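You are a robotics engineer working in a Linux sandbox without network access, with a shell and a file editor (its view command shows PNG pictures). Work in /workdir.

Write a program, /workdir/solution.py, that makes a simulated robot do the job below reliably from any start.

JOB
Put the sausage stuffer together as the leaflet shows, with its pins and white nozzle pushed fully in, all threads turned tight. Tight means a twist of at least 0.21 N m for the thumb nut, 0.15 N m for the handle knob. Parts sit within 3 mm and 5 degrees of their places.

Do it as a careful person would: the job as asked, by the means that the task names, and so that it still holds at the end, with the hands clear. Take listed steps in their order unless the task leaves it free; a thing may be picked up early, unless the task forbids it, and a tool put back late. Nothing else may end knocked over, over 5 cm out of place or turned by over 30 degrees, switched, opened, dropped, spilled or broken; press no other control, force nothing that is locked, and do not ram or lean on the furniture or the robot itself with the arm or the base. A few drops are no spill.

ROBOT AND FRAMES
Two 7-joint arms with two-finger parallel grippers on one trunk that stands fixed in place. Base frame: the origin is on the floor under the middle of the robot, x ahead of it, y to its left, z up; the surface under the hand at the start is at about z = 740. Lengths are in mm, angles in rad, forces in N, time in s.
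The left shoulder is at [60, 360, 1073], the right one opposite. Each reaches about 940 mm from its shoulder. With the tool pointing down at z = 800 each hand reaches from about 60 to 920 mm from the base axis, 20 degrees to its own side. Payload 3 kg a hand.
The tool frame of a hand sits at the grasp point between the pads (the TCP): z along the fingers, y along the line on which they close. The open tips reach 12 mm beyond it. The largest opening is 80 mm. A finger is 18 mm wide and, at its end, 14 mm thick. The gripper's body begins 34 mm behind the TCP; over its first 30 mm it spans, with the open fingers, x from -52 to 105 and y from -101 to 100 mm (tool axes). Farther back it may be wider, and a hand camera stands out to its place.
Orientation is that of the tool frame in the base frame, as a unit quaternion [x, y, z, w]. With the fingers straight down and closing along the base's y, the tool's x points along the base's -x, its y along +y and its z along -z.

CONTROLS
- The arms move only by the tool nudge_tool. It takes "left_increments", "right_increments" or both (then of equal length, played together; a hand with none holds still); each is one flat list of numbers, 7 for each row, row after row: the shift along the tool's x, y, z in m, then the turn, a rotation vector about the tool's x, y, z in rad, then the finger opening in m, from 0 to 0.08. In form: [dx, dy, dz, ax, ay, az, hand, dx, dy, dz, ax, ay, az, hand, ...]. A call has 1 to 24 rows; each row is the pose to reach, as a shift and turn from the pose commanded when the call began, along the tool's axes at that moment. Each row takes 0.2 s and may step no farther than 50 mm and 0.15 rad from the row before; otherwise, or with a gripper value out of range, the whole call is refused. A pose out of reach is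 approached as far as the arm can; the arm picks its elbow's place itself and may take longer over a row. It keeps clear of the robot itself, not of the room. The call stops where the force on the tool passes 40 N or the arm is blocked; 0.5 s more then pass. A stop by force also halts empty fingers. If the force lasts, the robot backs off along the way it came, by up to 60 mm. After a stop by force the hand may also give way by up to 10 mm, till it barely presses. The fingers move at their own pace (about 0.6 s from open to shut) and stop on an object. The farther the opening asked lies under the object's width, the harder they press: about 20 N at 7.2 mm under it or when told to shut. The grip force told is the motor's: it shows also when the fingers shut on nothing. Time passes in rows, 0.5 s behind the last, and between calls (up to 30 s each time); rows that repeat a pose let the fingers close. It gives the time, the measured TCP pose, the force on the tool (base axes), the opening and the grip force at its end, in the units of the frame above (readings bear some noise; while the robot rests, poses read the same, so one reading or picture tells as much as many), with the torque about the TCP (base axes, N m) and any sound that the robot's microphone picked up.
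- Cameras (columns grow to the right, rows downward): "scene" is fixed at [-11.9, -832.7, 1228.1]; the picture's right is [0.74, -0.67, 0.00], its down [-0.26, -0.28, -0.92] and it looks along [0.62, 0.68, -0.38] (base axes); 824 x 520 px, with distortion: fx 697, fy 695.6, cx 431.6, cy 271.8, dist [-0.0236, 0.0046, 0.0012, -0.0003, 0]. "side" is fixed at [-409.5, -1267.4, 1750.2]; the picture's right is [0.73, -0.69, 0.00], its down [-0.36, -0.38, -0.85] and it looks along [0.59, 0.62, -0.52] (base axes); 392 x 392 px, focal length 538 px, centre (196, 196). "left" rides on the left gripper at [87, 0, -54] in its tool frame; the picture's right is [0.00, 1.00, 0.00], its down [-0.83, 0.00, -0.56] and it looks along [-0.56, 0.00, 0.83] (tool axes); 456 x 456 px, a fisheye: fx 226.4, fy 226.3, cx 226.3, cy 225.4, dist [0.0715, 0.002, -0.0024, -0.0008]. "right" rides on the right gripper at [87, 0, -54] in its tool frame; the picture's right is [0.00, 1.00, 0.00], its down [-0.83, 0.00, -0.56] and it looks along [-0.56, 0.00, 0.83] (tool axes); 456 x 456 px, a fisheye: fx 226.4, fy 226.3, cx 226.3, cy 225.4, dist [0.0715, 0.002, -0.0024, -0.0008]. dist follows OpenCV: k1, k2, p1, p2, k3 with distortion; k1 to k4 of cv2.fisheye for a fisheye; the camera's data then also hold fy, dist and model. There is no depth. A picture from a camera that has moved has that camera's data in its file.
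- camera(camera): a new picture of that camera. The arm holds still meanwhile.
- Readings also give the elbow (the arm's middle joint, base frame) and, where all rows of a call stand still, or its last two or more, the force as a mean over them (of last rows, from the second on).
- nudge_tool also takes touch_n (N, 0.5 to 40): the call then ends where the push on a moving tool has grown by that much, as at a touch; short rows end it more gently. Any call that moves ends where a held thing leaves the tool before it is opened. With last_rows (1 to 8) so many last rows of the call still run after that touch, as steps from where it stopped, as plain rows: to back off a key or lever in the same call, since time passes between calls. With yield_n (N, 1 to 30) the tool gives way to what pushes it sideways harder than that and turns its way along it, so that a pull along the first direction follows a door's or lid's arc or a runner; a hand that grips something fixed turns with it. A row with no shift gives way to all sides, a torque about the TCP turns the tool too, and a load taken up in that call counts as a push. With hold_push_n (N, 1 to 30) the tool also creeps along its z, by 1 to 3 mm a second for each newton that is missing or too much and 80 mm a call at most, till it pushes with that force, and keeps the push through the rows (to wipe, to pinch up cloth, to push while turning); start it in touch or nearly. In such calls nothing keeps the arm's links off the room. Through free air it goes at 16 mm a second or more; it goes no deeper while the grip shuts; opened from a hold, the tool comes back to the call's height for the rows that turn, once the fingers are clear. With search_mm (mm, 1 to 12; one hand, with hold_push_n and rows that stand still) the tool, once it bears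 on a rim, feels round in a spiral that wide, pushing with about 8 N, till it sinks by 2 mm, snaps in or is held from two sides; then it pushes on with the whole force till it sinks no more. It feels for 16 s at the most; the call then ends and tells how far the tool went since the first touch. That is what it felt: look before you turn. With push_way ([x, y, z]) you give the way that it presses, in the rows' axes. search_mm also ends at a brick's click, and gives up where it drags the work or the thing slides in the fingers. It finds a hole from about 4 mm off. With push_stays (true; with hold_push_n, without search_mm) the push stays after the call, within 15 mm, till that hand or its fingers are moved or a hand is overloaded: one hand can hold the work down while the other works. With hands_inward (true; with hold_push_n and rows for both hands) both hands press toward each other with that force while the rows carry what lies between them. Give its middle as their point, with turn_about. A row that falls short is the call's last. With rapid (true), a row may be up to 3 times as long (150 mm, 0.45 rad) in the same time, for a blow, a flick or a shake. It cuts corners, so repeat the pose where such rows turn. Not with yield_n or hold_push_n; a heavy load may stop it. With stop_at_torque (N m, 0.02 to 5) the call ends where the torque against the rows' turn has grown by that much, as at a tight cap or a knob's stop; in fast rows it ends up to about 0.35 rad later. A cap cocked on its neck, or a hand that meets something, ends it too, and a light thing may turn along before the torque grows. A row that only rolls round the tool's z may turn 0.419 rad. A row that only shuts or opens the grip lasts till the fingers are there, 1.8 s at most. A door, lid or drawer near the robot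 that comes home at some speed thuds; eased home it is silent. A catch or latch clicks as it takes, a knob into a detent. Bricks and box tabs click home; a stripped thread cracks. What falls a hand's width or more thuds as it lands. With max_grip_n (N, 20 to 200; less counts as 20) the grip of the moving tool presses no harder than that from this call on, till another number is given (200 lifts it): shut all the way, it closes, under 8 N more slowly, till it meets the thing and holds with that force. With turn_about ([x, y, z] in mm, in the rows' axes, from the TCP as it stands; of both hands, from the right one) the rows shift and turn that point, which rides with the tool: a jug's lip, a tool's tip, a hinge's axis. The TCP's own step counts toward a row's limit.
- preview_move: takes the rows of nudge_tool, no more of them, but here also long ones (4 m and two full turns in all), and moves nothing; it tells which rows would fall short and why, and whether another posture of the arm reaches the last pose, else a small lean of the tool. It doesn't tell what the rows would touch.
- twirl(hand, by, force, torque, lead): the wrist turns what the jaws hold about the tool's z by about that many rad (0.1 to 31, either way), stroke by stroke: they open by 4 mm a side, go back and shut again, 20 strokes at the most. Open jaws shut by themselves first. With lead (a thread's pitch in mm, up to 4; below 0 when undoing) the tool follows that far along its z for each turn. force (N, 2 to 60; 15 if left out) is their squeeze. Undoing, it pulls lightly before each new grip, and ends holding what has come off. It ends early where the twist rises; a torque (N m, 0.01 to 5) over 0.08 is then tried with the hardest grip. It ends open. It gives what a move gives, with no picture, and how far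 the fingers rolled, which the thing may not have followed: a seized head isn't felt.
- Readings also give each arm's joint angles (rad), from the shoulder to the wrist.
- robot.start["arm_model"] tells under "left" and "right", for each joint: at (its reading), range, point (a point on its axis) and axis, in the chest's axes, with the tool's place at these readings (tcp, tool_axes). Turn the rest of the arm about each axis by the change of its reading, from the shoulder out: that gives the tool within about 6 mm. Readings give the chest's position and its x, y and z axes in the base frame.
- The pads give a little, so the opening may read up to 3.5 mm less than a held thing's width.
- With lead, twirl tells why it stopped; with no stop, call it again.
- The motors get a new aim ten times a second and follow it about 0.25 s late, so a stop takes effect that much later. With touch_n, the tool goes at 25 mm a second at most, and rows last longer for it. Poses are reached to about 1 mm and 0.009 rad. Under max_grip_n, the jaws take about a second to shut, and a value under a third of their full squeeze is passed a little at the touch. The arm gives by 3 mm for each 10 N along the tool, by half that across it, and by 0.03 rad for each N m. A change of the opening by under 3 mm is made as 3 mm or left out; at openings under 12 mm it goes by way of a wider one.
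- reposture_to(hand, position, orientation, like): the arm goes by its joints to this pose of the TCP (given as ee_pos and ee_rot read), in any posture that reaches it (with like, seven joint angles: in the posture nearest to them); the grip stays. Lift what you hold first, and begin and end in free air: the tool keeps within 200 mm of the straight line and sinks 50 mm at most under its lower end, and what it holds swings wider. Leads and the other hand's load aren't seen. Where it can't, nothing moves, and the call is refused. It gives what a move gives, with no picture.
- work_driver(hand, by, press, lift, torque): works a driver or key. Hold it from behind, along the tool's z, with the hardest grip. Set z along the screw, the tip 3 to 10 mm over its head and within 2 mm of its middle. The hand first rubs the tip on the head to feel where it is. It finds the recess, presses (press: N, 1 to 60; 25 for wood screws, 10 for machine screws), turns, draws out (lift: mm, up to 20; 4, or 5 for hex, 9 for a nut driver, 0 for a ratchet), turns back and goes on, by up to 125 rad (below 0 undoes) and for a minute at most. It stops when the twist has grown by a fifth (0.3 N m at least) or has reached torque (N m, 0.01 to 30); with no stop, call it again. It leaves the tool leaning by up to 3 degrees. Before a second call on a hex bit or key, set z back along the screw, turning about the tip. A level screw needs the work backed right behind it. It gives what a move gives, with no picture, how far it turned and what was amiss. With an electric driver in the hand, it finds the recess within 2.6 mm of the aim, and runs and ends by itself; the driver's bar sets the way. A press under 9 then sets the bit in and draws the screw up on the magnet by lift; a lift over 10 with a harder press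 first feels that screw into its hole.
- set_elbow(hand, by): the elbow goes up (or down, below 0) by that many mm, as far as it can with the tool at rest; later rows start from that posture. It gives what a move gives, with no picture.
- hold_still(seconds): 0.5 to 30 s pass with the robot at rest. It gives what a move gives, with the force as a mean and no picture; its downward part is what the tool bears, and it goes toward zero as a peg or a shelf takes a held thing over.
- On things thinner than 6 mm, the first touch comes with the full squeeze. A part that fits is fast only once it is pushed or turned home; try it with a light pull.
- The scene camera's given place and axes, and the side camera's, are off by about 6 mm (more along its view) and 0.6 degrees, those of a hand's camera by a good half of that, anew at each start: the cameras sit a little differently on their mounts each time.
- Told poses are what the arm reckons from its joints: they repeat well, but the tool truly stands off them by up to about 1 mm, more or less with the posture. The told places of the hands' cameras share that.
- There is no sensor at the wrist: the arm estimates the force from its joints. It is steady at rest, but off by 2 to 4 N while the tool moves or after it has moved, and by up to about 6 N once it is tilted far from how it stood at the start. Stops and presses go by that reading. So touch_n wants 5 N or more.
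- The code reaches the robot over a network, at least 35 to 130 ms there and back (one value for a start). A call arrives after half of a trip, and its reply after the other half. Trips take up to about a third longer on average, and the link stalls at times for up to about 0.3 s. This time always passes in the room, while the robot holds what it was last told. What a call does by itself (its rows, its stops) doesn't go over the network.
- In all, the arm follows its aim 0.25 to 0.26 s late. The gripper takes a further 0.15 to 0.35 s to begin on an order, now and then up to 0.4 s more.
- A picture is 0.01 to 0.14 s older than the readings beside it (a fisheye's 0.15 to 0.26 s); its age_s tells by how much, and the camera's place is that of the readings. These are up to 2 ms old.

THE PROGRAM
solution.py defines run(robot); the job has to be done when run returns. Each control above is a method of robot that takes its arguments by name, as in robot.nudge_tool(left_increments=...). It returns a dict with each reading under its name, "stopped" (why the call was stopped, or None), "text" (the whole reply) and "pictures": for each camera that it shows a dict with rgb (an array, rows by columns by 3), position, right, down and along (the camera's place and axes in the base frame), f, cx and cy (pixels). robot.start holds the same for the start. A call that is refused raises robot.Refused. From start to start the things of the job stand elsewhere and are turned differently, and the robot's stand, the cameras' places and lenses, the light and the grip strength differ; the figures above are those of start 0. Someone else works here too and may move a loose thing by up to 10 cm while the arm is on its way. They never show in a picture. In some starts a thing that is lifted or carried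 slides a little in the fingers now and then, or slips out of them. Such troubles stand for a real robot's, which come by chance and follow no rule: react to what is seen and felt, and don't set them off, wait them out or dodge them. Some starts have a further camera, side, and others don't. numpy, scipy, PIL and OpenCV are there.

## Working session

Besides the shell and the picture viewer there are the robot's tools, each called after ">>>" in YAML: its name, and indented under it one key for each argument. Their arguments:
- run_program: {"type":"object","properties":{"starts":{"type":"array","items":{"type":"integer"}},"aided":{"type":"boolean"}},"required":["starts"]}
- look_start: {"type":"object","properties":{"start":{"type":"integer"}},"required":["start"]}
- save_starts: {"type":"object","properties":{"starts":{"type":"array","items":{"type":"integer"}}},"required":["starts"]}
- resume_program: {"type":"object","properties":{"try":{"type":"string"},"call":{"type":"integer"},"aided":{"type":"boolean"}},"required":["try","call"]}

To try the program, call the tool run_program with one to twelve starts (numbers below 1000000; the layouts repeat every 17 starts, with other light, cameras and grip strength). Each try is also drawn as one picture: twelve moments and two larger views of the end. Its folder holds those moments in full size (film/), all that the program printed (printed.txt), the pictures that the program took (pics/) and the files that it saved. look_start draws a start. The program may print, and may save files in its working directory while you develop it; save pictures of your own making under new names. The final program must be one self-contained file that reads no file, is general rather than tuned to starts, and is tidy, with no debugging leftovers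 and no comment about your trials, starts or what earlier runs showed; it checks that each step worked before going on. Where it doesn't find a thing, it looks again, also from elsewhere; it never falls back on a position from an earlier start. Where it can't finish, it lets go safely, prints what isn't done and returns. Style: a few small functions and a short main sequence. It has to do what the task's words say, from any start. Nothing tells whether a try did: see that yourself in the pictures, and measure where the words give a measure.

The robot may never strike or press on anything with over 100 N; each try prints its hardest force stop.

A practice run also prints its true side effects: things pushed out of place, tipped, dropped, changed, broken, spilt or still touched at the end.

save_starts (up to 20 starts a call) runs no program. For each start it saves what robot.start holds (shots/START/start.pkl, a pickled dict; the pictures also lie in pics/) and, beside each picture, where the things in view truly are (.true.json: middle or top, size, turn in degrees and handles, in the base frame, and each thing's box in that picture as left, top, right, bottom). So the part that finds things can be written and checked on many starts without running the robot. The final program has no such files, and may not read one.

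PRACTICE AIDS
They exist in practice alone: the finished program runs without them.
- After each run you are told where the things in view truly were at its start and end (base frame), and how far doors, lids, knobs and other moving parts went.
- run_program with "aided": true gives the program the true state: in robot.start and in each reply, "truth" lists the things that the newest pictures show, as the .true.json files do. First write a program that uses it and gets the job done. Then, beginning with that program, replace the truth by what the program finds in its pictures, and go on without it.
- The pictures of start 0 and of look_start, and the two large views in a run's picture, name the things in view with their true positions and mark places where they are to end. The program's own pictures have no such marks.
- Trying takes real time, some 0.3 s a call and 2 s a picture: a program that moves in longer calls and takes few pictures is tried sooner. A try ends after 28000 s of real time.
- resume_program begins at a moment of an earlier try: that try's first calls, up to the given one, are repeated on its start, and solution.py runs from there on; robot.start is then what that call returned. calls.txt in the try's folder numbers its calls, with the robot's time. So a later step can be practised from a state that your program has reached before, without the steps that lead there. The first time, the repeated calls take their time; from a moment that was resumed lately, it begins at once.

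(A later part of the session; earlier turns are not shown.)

```bash
cd /workdir && ls && wc -l src/* && cat build.py && cat devtail.py
```

```text
D4.pkl
D5.pkl
Dh.pkl
base4.pkl
base5.pkl
build.py
d1.py
d2.py
d3.py
dev.py
devtail.py
dims.py
ed.py
exp.py
feas.py
geo0.py
layouts.py
lg.sh
lib0.py
pics
pr.sh
runs
sfm.py
shots
sim.py
solution.py
src
start0
states
t1.py
t2.py
t3.py
t4.py
t5.py
t6.py
t7.py
t8.py
t9.py
tools.py
v
vis.py
  293 src/a_shapes.py
  135 src/b_arm.py
  349 src/c_vision.py
  107 src/d_bench.py
   82 src/e_grips.py
  273 src/f_plan.py
  146 src/g_survey.py
  244 src/h_work.py
   46 src/i_main.py
 1675 total
# python build.py            -> final solution.py
# python build.py dev [X=..] -> with the development wrapper; e.g. STOP=3 RESUME='"path"' EXP=file
import glob,sys
s=''.join(open(f).read() for f in sorted(glob.glob('/workdir/src/[a-z]_*.py')))
if len(sys.argv)>1:
    s+='\n'+''.join(a+'\n' for a in sys.argv[2:] if not a.startswith('EXP='))+open('/workdir/devtail.py').read()+''.join(open(a[4:]).read() for a in sys.argv[2:] if a.startswith('EXP='))
compile(s,'solution.py','exec'); open('/workdir/solution.py','w').write(s); print(len(s.split('\n')),'lines')
# development wrapper: logs, overlays, resume
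import pickle,time,traceback,os
exec(open('/workdir/layouts.py').read())
exec('def overlay'+open('/workdir/dev.py').read().split('def overlay')[1].split("exec(open")[0])
np.set_printoptions(precision=1,suppress=True,linewidth=250,floatmode='fixed')
LOG=open('log.txt','w'); ST={'n':0,'truth':[],'t0':time.time(),'clock':0}
def log(*a): print(ST['n'],*a,file=LOG,flush=True)
def xyz(T): return np.r_[T[:3,3],np.degrees(untwist(T)[3:])]
class Counting:
    def __init__(s,r): s.r=r; s.start=r.start; s.Refused=r.Refused
    def __getattr__(s,k):
        f=getattr(s.r,k)
        def g(**kw):
            ST['c']=ST.get('c',0)+1
            if ST['c']>globals().get('MAXCALLS',2000) or time.time()-ST.setdefault('t1',time.time())>globals().get('MAXT',6000): log('WATCHDOG'); raise SystemExit
            r=f(**kw); ST['n']+=1; ST['clock']=r.get('clock',ST['clock'])
            if r.get('left_elbow') is not None and r['left_elbow'][1]>ST.get('el',400): ST['el']=r['left_elbow'][1]+10; log('   ELBOW',r['left_elbow'],r['left_ee_pos'])
            if r.get('truth'): ST['truth']=r['truth']; ST['all']=ST.get('all',[])+(r['truth'] if k=='camera' else [])
            L=[l for l in r['text'].split('\n') if l and not any(l.startswith(p) for p in('left_','right_','chest','clock','truth'))]
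            t=' | '.join(L)
            if k=='twirl':
                if r['stopped']: log('   twirl',r['stopped'][:90])
            elif (r.get('stopped') and 'as much as was asked' not in t) or any(w in t for w in('sound','heard','short','reach','thud')): log('   !!',k,t[:260])
            return r
        return g
def true_err(t,TR=None):
    c=apply(t.pose,t.model.middle); o=[u for u in TR or ST['truth'] if NAMES.get(u['name'])==t.kind]
    if not o: return ''
    u=min(o,key=lambda u:norm(c-u['centre'])); return 'true-est %s yaw %s tilt %s'%(np.round(u['centre']-c),u['yaw'],u['tilt'])
def snap(b,v,show,name): cv2.imwrite(f"o{ST['n']:04d}_{name.replace(' ','_')}.jpg",overlay(v,show,b.things,size=640,full=True))
def q(b,V,t): a=agreement(V,t,b.things); return 'agr %.2f/%d col %.2f'%(*a,colouring(V,t,b.things)[0])
def wrap_(name,after=None,before=None):
    f=globals()[name]
    def g(*a,**k):
        x=before(*a,**k) if before else None; r=None
        try: r=f(*a,**k); return r
        finally:
            if after:
                try: after(x,r,*a,**k)
                except Exception as e: log('   (log error)',name,repr(e))
    globals()[name]=g
def _nm(x,m,b,seat):
    if isinstance(m,Drag): log('PLAN drag',m.thing.kind,m.arm.side,m.shift[:2],'cost %.0f'%m.cost)
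    elif m: log('PLAN',m.part.kind,'SEAT' if m.seat else 'to %s'%m.put.place[:2,3].round(),m.pick.arm.side,'from',m.part.pose[:2,3].round(),'grip',(GRIPS[m.part.kind]+SPARE_GRIPS.get(m.part.kind,[])).index(m.pick.grip),'cost %.0f'%m.cost,'t %.0f/%.0f'%(ST['clock'],time.time()-ST['t0']))
wrap_('next_move',_nm)
wrap_('locate',lambda p,r,b,v,t,hi:(log('  locate',t.kind,xyz(inv(p)@t.pose)[[0,1,2,5]],q(b,[v],t),true_err(t)),snap(b,v,[u for u in b.things if u.rides(t)],'loc'+t.kind)),lambda b,v,t,hi:(save(b,v,'l'),t.pose)[1])
wrap_('locate_held',lambda p,r,b,v,t:(log('  held'+(' SLID %s'%xyz(t.gripped@inv(p)) if t.gripped is not p else ''),xyz(t.place@inv(t.gripped)),q(b,[v],t),true_err(t)),snap(b,v,[t],'held'+t.kind)),lambda b,v,t:(setattr(t,'place',t.gripped),save(b,v,'h'),t.gripped)[2])
def _ls(p,r,b,v,loose,*a):
    G=[t for t in b.things if t.rides(b.base)]; s,c=np.array([agreement([v],t,b.things) for t in G]).T
    log('  stuffer',xyz(inv(p)@b.base.pose)[[0,1,2,5]],'agr %.2f/%d'%(s@c/max(c.sum(),1),c.sum()),*['%s %s %s'%(t.kind,xyz(inv(t.ideal)@t.place),q(b,[v],t)) for t in loose])
    snap(b,v,G+b.load(v.arm),'stuffer')
wrap_('locate_stuffer',_ls,lambda b,*a:b.base.pose)
def rel_truth(b,kinds):
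    B=[u for u in ST['truth'] if u['name']=='stuffer base']
    if not B: return
    P=pose((*B[0]['centre'][:2],740),B[0]['yaw'])@pose((0,4,0))
    log('  TRUE',*['%s %s y%d t%d z%s;'%(NAMES[u['name']],apply(inv(P),u['centre']),wrap(u['yaw']-B[0]['yaw']),u['tilt'],u['foot_top_z'][0]-740) for u in ST['truth'] if NAMES.get(u['name']) in kinds and norm(apply(inv(P),u['centre'])[:2])<135])
wrap_('misplacement',lambda x,r,b,v,t:rel_truth(b,{t.kind,'barrel'} if t.kind in('white nozzle','plunger') else {t.kind}),lambda b,v,t:save(b,v,'m'))
def _survey(x,r,b):
    log('SURVEY done t %.0f/%.0f'%(ST['clock'],time.time()-ST['t0']),*[np.r_[a.mount[:3],np.degrees(a.mount[3:])] for a in b.arms])
    pickle.dump([dict(side=v.arm.side,tool=v.tool,opening=v.opening,pic=v.lens,tag='survey') for v in ST['tour']],open(f"views{ST['n']}.pkl",'wb')); save(b)
def _tour(x,r,b,d): ST['tour']=ST['tour']+r
wrap_('tour',_tour)
wrap_('survey',_survey,lambda b:ST.update(tour=[],all=[]))
wrap_('search',lambda p,r,b,t,V,lost,th:(not r or len(V)>8 or b.edge) and log('  search',t.kind,r,t.pose[:3,3],'up %.2f'%t.pose[2,2],q(b,V,t),true_err(t,ST['all'])))
wrap_('take',lambda x,r,b,t,h:log('  take',r,'width',h.arm.width))
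wrap_('holds_twist',lambda x,r,a,s,sw,tq:log('  twist',r,'need %.2f'%tq,ST['tq']),lambda *a:ST.update(tq=[]))
_mv=Arm.move
def mv(s,*a,**k): _mv(s,*a,**k); ST.get('tq',[]).append((round(float(s.twist),2),s.width))
Arm.move=mv
_feel=Arm.feel
def feel(s,goal,way,force=7):
    r=_feel(s,goal,way,force); log('  feel left %.1f'%r,'touch' if s.reply['stopped'] else 'free','F',np.array(s.reply[s.side+'_force'])); return r
Arm.feel=feel
_unw=Arm.unwind
def unw(s): log('  unwind',s.side); _unw(s)
Arm.unwind=unw
def save(b,v=None,name='s'):
    idx=lambda o: None if o is None else (o.side if isinstance(o,Arm) else b.things.index(o))
    pickle.dump(dict(**({'view':dict(side=v.arm.side,tool=v.tool,opening=v.opening,pic=v.lens),'truth':ST['truth']} if v else {'truth':ST.get('all',[])[-200:]}),handled=idx(b.handled),done=[t.done for t in b.things],n=ST['n'],k=ST.get('k',0),edge=b.edge,model=b.robot.start['arm_model'],things=[(t.kind,t.place,idx(t.on),t.ideal) for t in b.things],arms=[(a.mount,a.opening) for a in b.arms],wood=[a.wood for a in b.arms]),open(f"{name}{ST['n']}.pkl",'wb'))
def restore(b,s):
    b.things=[Thing(k,p) for k,p,_,_ in s['things']]; b.edge=s['edge']
    for t,(_,_,o,i) in zip(b.things,s['things']): t.ideal=i; t.on=None if o is None else (b.things[o] if isinstance(o,int) else b.arms[o=='left'])
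    for a,(m,o),w in zip(b.arms,s['arms'],s.get('wood') or pickle.load(open(os.path.dirname(RESUME)+'/wood.pkl','rb'))): a.mount,a.opening,a.wood=m,o,w
    for seat in SEATS[:s['k']]:
        if b.seated(seat): b.seated(seat).done=True
    b.handled=None if s.get('handled') is None else b.things[s['handled']]
_fill=fill
def fill(b,seat):
    k=[s is seat for s in SEATS].index(True)
    ST['k']=k; log('STEP',k,seat.kind); save(b)
    if k>=globals().get('STOP',99): raise SystemExit
    _fill(b,seat)
_print=print
def print(*a,**k):
    _print(*a,**k)
    if 'file' not in k:
        import sys
        if sys.exc_info()[0] not in (None,Trouble): log(traceback.format_exc()[-700:])
        log('>>>',*a); ST['sb']=ST.get('sb',0)+1
        if ST['sb']>globals().get('MAXSB',4): raise SystemExit
_run=run
def run(robot):
    global let_go,survey
    R=Counting(robot)
    R.start.setdefault('arm_model',pickle.load(open('/workdir/shots/0/start.pkl','rb'))['arm_model'])
    if globals().get('RESUME'):
        s=pickle.load(open(RESUME,'rb')); ST['n']=s['n']; ST['skip']=s['k']; R.start.setdefault('arm_model',s['model'])
        init=Bench.__init__
        def new(b,r): init(b,r); restore(b,s)
        Bench.__init__=new; lg,sv=let_go,survey
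        def first(b): global let_go,survey; let_go,survey=lg,sv
        let_go,survey=(lambda b:None),first
    try: globals().get('experiment',_run)(R)
    except SystemExit: log('EXIT')
    except Exception: log(traceback.format_exc()); _print('CRASH',traceback.format_exc()[-300:])
    import resource; log('END t %.0f/%.0f cpu %.0f mem %d'%(ST['clock'],time.time()-ST['t0'],time.process_time(),resource.getrusage(0).ru_maxrss/1000))
```

```bash
cd /workdir && cat src/a_shapes.py src/b_arm.py
```

```text
"""Puts the sausage stuffer together in the order of its leaflet. Lengths in mm, angles in degrees."""
import collections
import copy
import functools
import itertools

import cv2
import numpy as np
from scipy.spatial.transform import Rotation

TABLE = 740.0
UP = np.array([0.0, 0.0, 1.0])


class Trouble(Exception):
    """A step did not work."""


# ---------------------------------------------------------------- frames and shapes

def pose(at=(0, 0, 0), yaw=0.0, pitch=0.0, roll=0.0):
    T = np.eye(4)
    T[:3, :3] = Rotation.from_euler("ZYX", [yaw, pitch, roll], degrees=True).as_matrix()
    T[:3, 3] = at
    return T


def twist(v):
    """The pose of a shift and a rotation vector in rad."""
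    T = np.eye(4)
    T[:3, :3] = cv2.Rodrigues(np.array(v[3:], float))[0]
    T[:3, 3] = v[:3]
    return T


def untwist(T):
    return np.r_[T[:3, 3], Rotation.from_matrix(T[:3, :3]).as_rotvec()]


def shifted(T, by):
    return twist([*by, 0, 0, 0]) @ T


def apply(T, points):
    return np.asarray(points, float) @ T[:3, :3].T + T[:3, 3]


def unit(v):
    return v / (np.linalg.norm(v, axis=-1, keepdims=True) + 1e-12)


def across(v, axis):
    """The direction of the part of v that is square to a unit axis."""
    return unit(v - (v @ axis) * axis)


def heading(v):
    return np.degrees(np.arctan2(v[1], v[0]))


def wrap(angle):
    return (angle + 180) % 360 - 180


inv, norm = np.linalg.inv, np.linalg.norm


class Box:
    """A block, its edges rounded by the bevel. One without thickness is just an outline; one that is not seen
    is only an obstacle."""

    def __init__(self, x, y, z, frame=np.eye(4), seen=True, paint=None, bevel=0.0):
        low, high = np.array([x, y, z], float).T
        self.frame, self.half = frame @ pose((low + high) / 2), np.abs(high - low) / 2
        self.seen, self.paint, self.bevel = seen, paint, bevel

    @functools.cache
    def frame_lines(self, step):
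        """Points along the twelve edges, with the way along the edge and the way out of it."""
        rows = []
        for axis, s, t in itertools.product(np.flatnonzero(self.half), (-1, 1), (-1, 1)):
            n, along, out = int(2 * self.half[axis] / step + 1.4), np.eye(3)[axis], np.roll([0, s, t], axis)
            rows += [((out + k * along) * (self.half - self.bevel), along, out) for k in (2 * np.arange(n) + 1) / n - 1]
        return np.array(rows).swapaxes(0, 1)

    def edges(self, eye, step):
        points, along, out = self.frame_lines(step)
        grazing = out if eye is None or not self.bevel else unit(np.cross(along, points - eye))
        is_rim = np.abs((np.sign(grazing) * out).sum(1)) == 2
        keep = is_rim | (self.bevel < 2.5)
        return (points + self.bevel * out * np.where(is_rim[:, None], np.abs(grazing), 0.7))[keep], along[keep]

    def span(self, eye, rays):
        """Where rays from the eye go in and come out."""
        core = self.half - 0.2 - 0.31 * self.bevel
        a, b = (-core - eye) / rays, (core - eye) / rays
        return np.minimum(a, b).max(1), np.maximum(a, b).min(1)

    def excess(self, points):
        return np.abs(points) - self.half


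class Round:
    """A cylinder or a cone along z. One without height is just a circle."""

    def __init__(self, radius, z, at=(0, 0), frame=np.eye(4), seen=True, paint=None):
        self.radii = np.broadcast_to(np.array(radius, float), 2)
        self.frame, self.seen, self.paint = frame @ pose((*at, (z[0] + z[1]) / 2)), seen, paint
        self.half = np.array([self.radii.max(), self.radii.max(), (z[1] - z[0]) / 2])

    def edges(self, eye, step):
        h, n = self.half[2], max(int(2 * np.pi * self.half[0] / step + 0.4), 12)
        c, s = np.cos(np.arange(n) * 2 * np.pi / n), np.sin(np.arange(n) * 2 * np.pi / n)
        ends = list(zip(self.radii, (-h, h)))[:2 if h else 1]
        points = [np.stack([r * c, r * s, np.full(n, z)], 1) for r, z in ends]
        tangents = [np.stack([-s, c, 0 * c], 1)] * len(ends)
        eye = np.array([0, 1e4, 0]) if eye is None else eye
        for side in (-1, 1) if h else ():
            radius = self.radii.mean() + np.diff(self.radii)[0] * eye[2] / (2 * h)
            a = np.arctan2(eye[1], eye[0]) + side * np.arccos(np.clip(radius / (np.hypot(*eye[:2]) + 1e-6), -1, 1))
            low, high = (np.array([r * np.cos(a), r * np.sin(a), z]) for r, z in ends)
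            n = int(2 * h / step + 1.4)
            points.append(low + np.outer((np.arange(n) + 0.5) / n, high - low))
            tangents.append(np.tile(unit(high - low), (n, 1)))
        return np.vstack(points), np.vstack(tangents)

    def span(self, eye, rays):
        h, r, flat = self.half[2] - 0.2, self.radii.min() - 0.2, (rays[:, :2] ** 2).sum(1)
        a, b, middle = (-h - eye[2]) / rays[:, 2], (h - eye[2]) / rays[:, 2], -rays[:, :2] @ eye[:2] / flat
        square = middle ** 2 - (eye[:2] @ eye[:2] - r * r) / flat
        root = np.sign(square) * np.sqrt(np.abs(square))
        return np.maximum(np.minimum(a, b), middle - root), np.minimum(np.maximum(a, b), middle + root)

    def excess(self, points):
        radius = np.interp(points[:, 2], [-self.half[2], self.half[2]], self.radii)
        return np.stack([np.hypot(points[:, 0], points[:, 1]) - radius, np.abs(points[:, 2]) - self.half[2]], 1)


class Model:
    """Shapes that are joined rigidly."""

    def __init__(self, *shapes):
        self.shapes, self.paints = shapes, list(dict.fromkeys(s.paint for s in shapes if s.paint))
        self.solids = [(inv(s.frame), s) for s in shapes if s.half.min() > 0]
        clouds = [apply(s.frame, s.edges(None, 7)[0]) for _, s in self.solids]
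        self.cloud, self.splits = np.vstack(clouds), np.cumsum([len(cloud) for cloud in clouds])[:-1]
        self.middle, self.half = (self.cloud.min(0) + self.cloud.max(0)) / 2, np.ptp(self.cloud, axis=0) / 2
        self.radius = norm(self.cloud - self.middle, axis=1).max()

    def outline(self, eye, step):
        edges = [(s.frame, *s.edges((eye - s.frame[:3, 3]) @ s.frame[:3, :3], step)) for s in self.shapes if s.seen]
        return np.vstack([apply(T, p) for T, p, _ in edges]), np.vstack([t @ T[:3, :3].T for T, _, t in edges])

    def hides(self, eye, points):
        hidden = np.zeros(len(points), bool)
        for T, shape in self.solids:
            near, far = shape.span(apply(T, eye), (points - eye) @ T[:3, :3].T + 1e-9)
            hidden |= (near < far) & (near < 1) & (far > 0)
        return hidden

    def distance(self, points):
        excesses = [shape.excess(apply(T, points)) for T, shape in self.solids]
        return np.min([norm(np.maximum(e, 0), axis=1) + np.minimum(e.max(1), 0) for e in excesses], 0)

    @functools.cache
    def painting(self, paint):
        """Points inside a paint, and points round it that are clear of the model."""
        painted = Model(*(s for s in self.shapes if s.paint == paint))
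        points = painted.middle + (painted.half + 14) * np.random.default_rng(0).uniform(-1, 1, (30000, 3))
        depth = painted.distance(points)
        return points[depth < -0.5][:50], points[(depth < 14) & (self.distance(points) > 4)][:2000]

    def probes(self, T, paint):
        """The paint with those points at pose T, less the ones that lie over or under the model."""
        inside, around = self.painting(paint)
        return paint, apply(T, inside), apply(T, around[~self.hides(1e5 * T[2, :3], around - 300 * T[2, :3])][:100])

    def gap(self, other, T, most):
        """How near another model, at pose T in this one's frame, comes; up to most."""
        if norm(apply(T, other.middle) - self.middle) < self.radius + other.radius + most:
            for model, points in ((self, apply(T, other.cloud)), (other, apply(inv(T), self.cloud))):
                points = points[(np.abs(points - model.middle) < model.half + most).all(1)]
                most = min(most, model.distance(points).min()) if len(points) else most
        return most


LYING = pose(roll=90)
LEANING = pose((0, -96, 0), roll=-28)


def base_shapes():
    yield from (Box((-125, 125), (-78, 70), (0, 16), paint="red", bevel=3), Round(48.9, (16, 24.2)), Round(45.85, (24.2, 24.2)),
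                Round(3.2, (16, 45), (67.4, 50)))
    for side in (-1, 1):
        x = 88 * side
        yield from (Box((x - 16.8, x + 16.8), (-12.8, 12.8), (16, 56)), Box((x - 10.55, x + 10.55), (-7.55, 7.55), (56, 56)),
                    Box((15.4 * side, 21.2 * side), (-67, -55), (16, 44)))
        yield from (Round(3.5, (y, y), (x, 40.5), LYING) for y in (-12.8, 12.8))


def nozzle_model(tip, paint):
    return Model(*(Round(r, z, paint=paint) for r, z in ((9.8, (0, 25)), (15.3, (25, 31)), ((11.2, tip), (31, 115)))))


MODELS = {
    "base": Model(*base_shapes()),
    "holder": Model(Box((-80, 80), (-62.5, 12.5), (0, 6), seen=False), Box((-80, 80), (12.5, 62.5), (0, 30), paint="wood"),
                    *(Box((x, x + 8), (-53, -12), (6, 26), seen=False) for x in (-50, 27))),
    "leaflet": Model(Box((-210, 210), (0, 2), (3, 300), LEANING), Box((-210, 210), (0, 2), (3, 150), LEANING, False, "paper"),
                     Box((-130, 130), (-60, 97), (0, 3), seen=False), Box((-130, 130), (0, 45), (0, 170), seen=False)),
    "yellow nozzle": nozzle_model(5.3, "yellow"),
    "white nozzle": nozzle_model(8.5, "white"),
    "column": Model(Box((-10, 10), (-7, 7), (0, 150), paint="steel"), Round(3.7, (150, 176))),
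    "pin": Model(Box((-9, 9), (-8, 8), (4, 30), paint="blue", bevel=2), Round(2.9, (-29.2, 4), paint="steel")),
    "barrel": Model(Round(38, (100, 115), seen=False, paint="black"), Round(43, (0, 115), paint="metal"), Round(40.1, (115, 115)),
                    Round(14.5, (41, 72), (0, 24.5), LYING, paint="steel"), Round(10.8, (72, 72), (0, 24.5), LYING)),
    "plunger": Model(Round(38.8, (0, 20), paint="white"), Round(7, (20, 190), paint="metal"), Round(3.8, (190, 219))),
    "cover": Model(Round(39, (0, 8), seen=False), Round(46, (8, 12), paint="green"), Round(15, (12, 28)), Round(7.7, (28, 28))),
    "bar": Model(Box((-106, 106), (-16, 16), (0, 12), paint="red"), Round(8.1, (12, 12)),
                 *(Round(4.8, (12, 12), (x, 0)) for x in (-88, 88))),
    "handle": Model(Box((-50, 50), (-13, 13), (0, 16), paint="brown", bevel=0.8), Round(5, (16, 16))),
    "nut": Model(Round(8, (0, 8), seen=False), Round(15.7, (8, 21.5), paint="black")),
    "knob": Model(Round(8, (0, 8), seen=False), Round(13.8, (8, 23.3), paint="orange")),
}
# After what turn about its own axis a thing is the same again; those that are not named are round.
PERIODS = {"base": 360, "holder": 360, "leaflet": 360, "barrel": 360, "column": 180, "pin": 180, "bar": 180, "handle": 180}
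LOOKALIKES = {"barrel": [pose(yaw=yaw) for yaw in range(0, 360, 4)], "pin": [pose(), pose((0, 0, 34), pitch=180)]}
ON_THE_TABLE = ["base", "leaflet", "holder", "cover", "plunger", "barrel", "bar", "pin", "pin", "knob", "handle", "nut", "nut"]
HOLDER_LOAD = [("column", pose((-50, 37.5, 6))), ("column", pose((5, 37.5, 6))), ("yellow nozzle", pose((58, 37.5, 30))),
               ("white nozzle", pose((-59, -32.5, 29.5), 90) @ LYING)]
# The ways in which a part can lie, the usual one first: how far its axis is tipped, and its turn about that axis.
RESTS = {
    "yellow nozzle": [(0, 0), (96.8, 0)], "white nozzle": [(94.6, 0), (0, 0)], "column": [(0, 0), (90, 0), (90, 90)],
    "pin": [(90, 0), (180, 0)], "barrel": [(0, 0), (180, 0), (90, 65), (90, -65)], "plunger": [(0, 0), (100, 0)],
    "cover": [(0, 0), (180, 0), (153, 0)], "bar": [(0, 0), (90, 0)], "handle": [(0, 0), (90, 0)],
    "nut": [(0, 0), (51, 0), (90, 0), (180, 0)], "knob": [(0, 0), (90, 0), (180, 0)],
}


def rests(kind):
    """These ways as poses on the table, with the thing's middle over the origin."""
    model, turns = MODELS[kind], [pose(roll=tip) @ pose(yaw=spin) for tip, spin in RESTS.get(kind, [(0, 0)])]
    return [shifted(T, [0, -apply(T, model.middle * UP)[1], -clearance(model, T)]) for T in turns]


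def clearance(model, T):
    return apply(T, model.cloud)[:, 2].min() - TABLE


def gap_to(things, model, T, most):
    """How near a model at pose T comes to these things; up to most."""
    return min((t.model.gap(model, inv(t.pose) @ T, most) for t in things), default=most)


def turnings(kind, rest, step):
    """A rest in all its different turns on the table."""
    period = PERIODS.get(kind, 1) if abs(rest[2, 2]) > 0.99 else 360
    return [pose(yaw=yaw) @ rest for yaw in range(0, period, step)]


def gripper_shapes(opening):
    yield from (Box((-22, 22), (-101, 101), (-62, -34)), Box((-31, 31), (-103, 103), (-104, -62)))
    for side in (-1, 1):
        y = side * opening / 2
        yield from (Box((-9, 9), (y, y + 14 * side), (-8, 12)), Box((-11, 11), (y + 4 * side, y + 27 * side), (-34, -8)))


@functools.cache
def hand_model(opening):
    """The gripper with its back block, the wrist, the camera and the camera's stalk."""
    return Model(*gripper_shapes(opening), Box((-52, -22), (-17, 17), (-83, -45)), Round(50, (-260, -104)),
                 Box((-35, 35), (-95, 95), (-145, -104)), Box((-13, 13), (-13, 13), (-26, -2), pose((87, 0, -54), pitch=-34)),
                 Box((0, 66), (-6, 6), (-6, 6), pose((26, 0, -96), pitch=-25)))


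class Thing:
    """A part or an obstacle. Its place is given in the frame of what it sits on, or of the room. The ideal is the
    place on the base that it is meant to take; gripped is its place in the fingers when it was taken, or last slid.
    It is done once it is home, and tight."""

    def __init__(self, kind, place, on=None):
        self.kind, self.model, self.place, self.on = kind, MODELS.get(kind), place, on
        self.ideal, self.gripped, self.done = None, None, False

    @property
    def pose(self):
        return self.place if self.on is None else self.on.pose @ self.place

    def put(self, T, on=None):
        self.place, self.on, self.done = T if on is None else inv(on.pose) @ T, on, False

    def rides(self, other):
        return self is other or self.on is other or (isinstance(self.on, Thing) and self.on.rides(other))


# ---------------------------------------------------------------- arms

DOWN = pose(pitch=180)
HOMES = {"left": (680, 330, 1250), "right": (560, -570, 1100)}
SHELF = np.array([540, 1300])  # y and z from which on the shelf on the left wall may be met


def tool_pose(at, yaw=0.0, tilt=0.0):
    """The fingers point down and by the tilt towards the yaw; the camera rides behind them."""
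    return pose(at, yaw, -tilt) @ DOWN


def upright(T):
    """The same pose without its tilt."""
    lean = unit(np.cross(-UP, T[:3, 2])) * np.arccos(np.clip(-T[2, 2], -1, 1))
    return tool_pose(T[:3, 3], heading(-(twist([0, 0, 0, *-lean]) @ T)[:3, 0]))


class Arm:
    def __init__(self, robot, side):
        self.robot, self.side, self.sign = robot, side, 1 if side == "left" else -1
        self.shoulder = np.add(robot.start["chest position"], robot.start["arm_model"][side]["point"][0])
        self.home, self.opening = tool_pose(HOMES[side]), 80.0
        self.mount, self.wood = np.zeros(6), None  # how its camera sits, and the tint of the table in that camera
        self.read(robot.start)

    def read(self, reply):
        self.reply = reply
        self.pose = twist([*reply[self.side + "_ee_pos"], *Rotation.from_quat(reply[self.side + "_ee_rot"]).as_rotvec()])
        self.width, self.twist = reply[self.side + "_gripper_width"], -self.pose[:3, 2] @ reply[self.side + "_moment"]
        return reply

    def nudge(self, poses, openings=None, **options):
        """One call through these poses. Returns why it stopped, if it did."""
        rows = []
        for T, opening in zip(poses, openings or [self.opening] * len(poses)):
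            step = untwist(inv(self.pose) @ T)
            rows += [*step[:3] / 1000, *step[3:], opening / 1000]
            self.opening = opening
        return self.read(self.robot.nudge_tool(**{self.side + "_increments": [float(v) for v in rows]}, **options))["stopped"]

    def joints(self, T):
        """About where the wrist and the elbow are at this pose, and how far the hand is rolled from mid-range."""
        flange = T[:3, 3] - 207 * T[:3, 2]
        out = across(flange - self.shoulder, T[:3, 2])
        wrist = flange - 88 * out
        line = wrist - self.shoulder
        along = (327 ** 2 - 393 ** 2 + line @ line) / (2 * norm(line))
        above = across(-T[:3, 2], unit(line)) * np.sqrt(max(327 ** 2 - along ** 2, 0))
        roll = wrap(heading([-out @ T[:3, 0], -out @ T[:3, 1]]) + 45 * self.sign)
        return wrist, self.shoulder + along * unit(line) + above, roll

    def forearm(self, T):
        """Points along the middle of the forearm, and along its bulge to the left."""
        wrist, elbow, _ = self.joints(T)
        middle = wrist + np.outer(np.linspace(0, 1, 9), elbow - wrist)
        return np.vstack([middle, middle[:4] + 55 * unit(np.cross(wrist - self.shoulder, T[:3, 2]))])

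    def gap(self, T, other, P):
        """How far this arm at pose T stays from the other one at pose P."""
        hand, mine, theirs = hand_model(44), self.forearm(T), other.forearm(P)
        return min(hand.gap(hand, inv(T) @ P, 30), norm(mine[:, None] - theirs, axis=2).min() - 130,
                   hand.distance(np.vstack([apply(inv(T), theirs), apply(inv(P), mine)])).min() - 65)

    def strain(self, T):
        """0 at ease; from 1 on the pose is out of reach."""
        wrist, elbow, roll = self.joints(T)
        stretch, to_shelf = norm(wrist - self.shoulder), min(norm(np.maximum(SHELF - wrist[1:], 0)), SHELF[0] + 15 - elbow[1])
        return max((stretch - 600) / 111, (400 - stretch) / 110, (abs(roll) - 110) / 40, (-self.sign * T[1, 3] - 200) / 100,
                   (175 - to_shelf) / 35, 0)

    def effort(self, T):
        strain = self.strain(T)
        return 6 * strain ** 2 + (self.joints(T)[2] / 300) ** 2 if strain < 1 else np.inf

    def within_reach(self, T):
        """The pose, drawn towards the shoulder if it is too far off."""
        while norm(self.joints(T)[0] - self.shoulder) > 705 and norm(T[:2, 3] - self.shoulder[:2]) > 300:
            T = shifted(T, 10 * unit((self.shoulder - T[:3, 3]) * [1, 1, 0]))
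        return T

    def line(self, start, end, step=40.0):
        """Poses from start to end, the hand rolling the way that its joint allows."""
        ends = []
        for T in (start, end):
            lean, yaw = untwist(T @ inv(upright(T)))[3:], heading(-upright(T)[:3, 0])
            middle = heading(T[:3, 3] - self.shoulder) - 45 * self.sign + self.joints(T)[2]
            ends.append(np.r_[T[:3, 3], lean, np.radians(middle + wrap(yaw - middle))])
        change = ends[1] - ends[0]
        n = max(int(np.ceil(max(norm(change[:3]) / step, norm(change[3:]) / 0.125) - 1e-6)), 1)
        return [twist(v[:6]) @ twist([0, 0, 0, 0, 0, v[6]]) @ DOWN for v in ends[0] + np.outer(np.arange(1, n + 1) / n, change)]

    def follow(self, *waypoints, step=40.0, **options):
        """Goes through the waypoints. Returns why it stopped, if it did."""
        poses = [T for a, b in zip((self.pose, *waypoints), waypoints) for T in self.line(a, b, step)]
        for first in range(0, len(poses), 20):
            stretch = self.line(self.pose, poses[first], 48) + poses[first + 1:first + 20]
            stopped = self.nudge(stretch, **options)
            miss = untwist(inv(self.pose) @ stretch[-1])
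            if stopped or norm(miss[:3]) > 25 or norm(miss[3:]) > 0.12:
                return stopped or "it cannot get there"

    def move(self, *waypoints, step=25.0):
        """A move on which nothing should be met."""
        stopped = self.follow(*waypoints, step=step)
        if stopped:
            raise Trouble("the %s arm stopped: %s" % (self.side, stopped))

    def feel(self, goal, way, force=7):
        """Goes slowly till the goal or a touch. Returns how far the goal still is, against the way."""
        stopped = self.follow(goal, step=3.5, touch_n=force)
        if stopped and "left the tool" in stopped:
            raise Trouble("the %s arm stopped: %s" % (self.side, stopped))
        return (self.pose - goal)[:3, 3] @ way

    def settle(self, T, within=0.3):
        """Takes out what is left of the error after a move through free air."""
        for _ in range(3):
            error = untwist(inv(self.pose) @ T)
            if norm(error[:3]) < within and norm(error[3:]) < within / 80:
                break
            self.move(T)

    def wound_up(self):
        """Whether the upper arm has drifted round, so that the elbow no longer keeps on top."""
        return abs(self.reply[self.side + "_joint angles"][2]) > 0.7

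    def unwind(self):
        self.read(self.robot.reposture_to(hand=self.side, position=self.pose[:3, 3].tolist(), like=[0, 0, 0, 2.1, 0, 1, 0],
                                          orientation=Rotation.from_matrix(self.pose[:3, :3]).as_quat().tolist()))

    def jaws(self, opening):
        self.nudge([self.pose] * 3, [opening] * 3)
```

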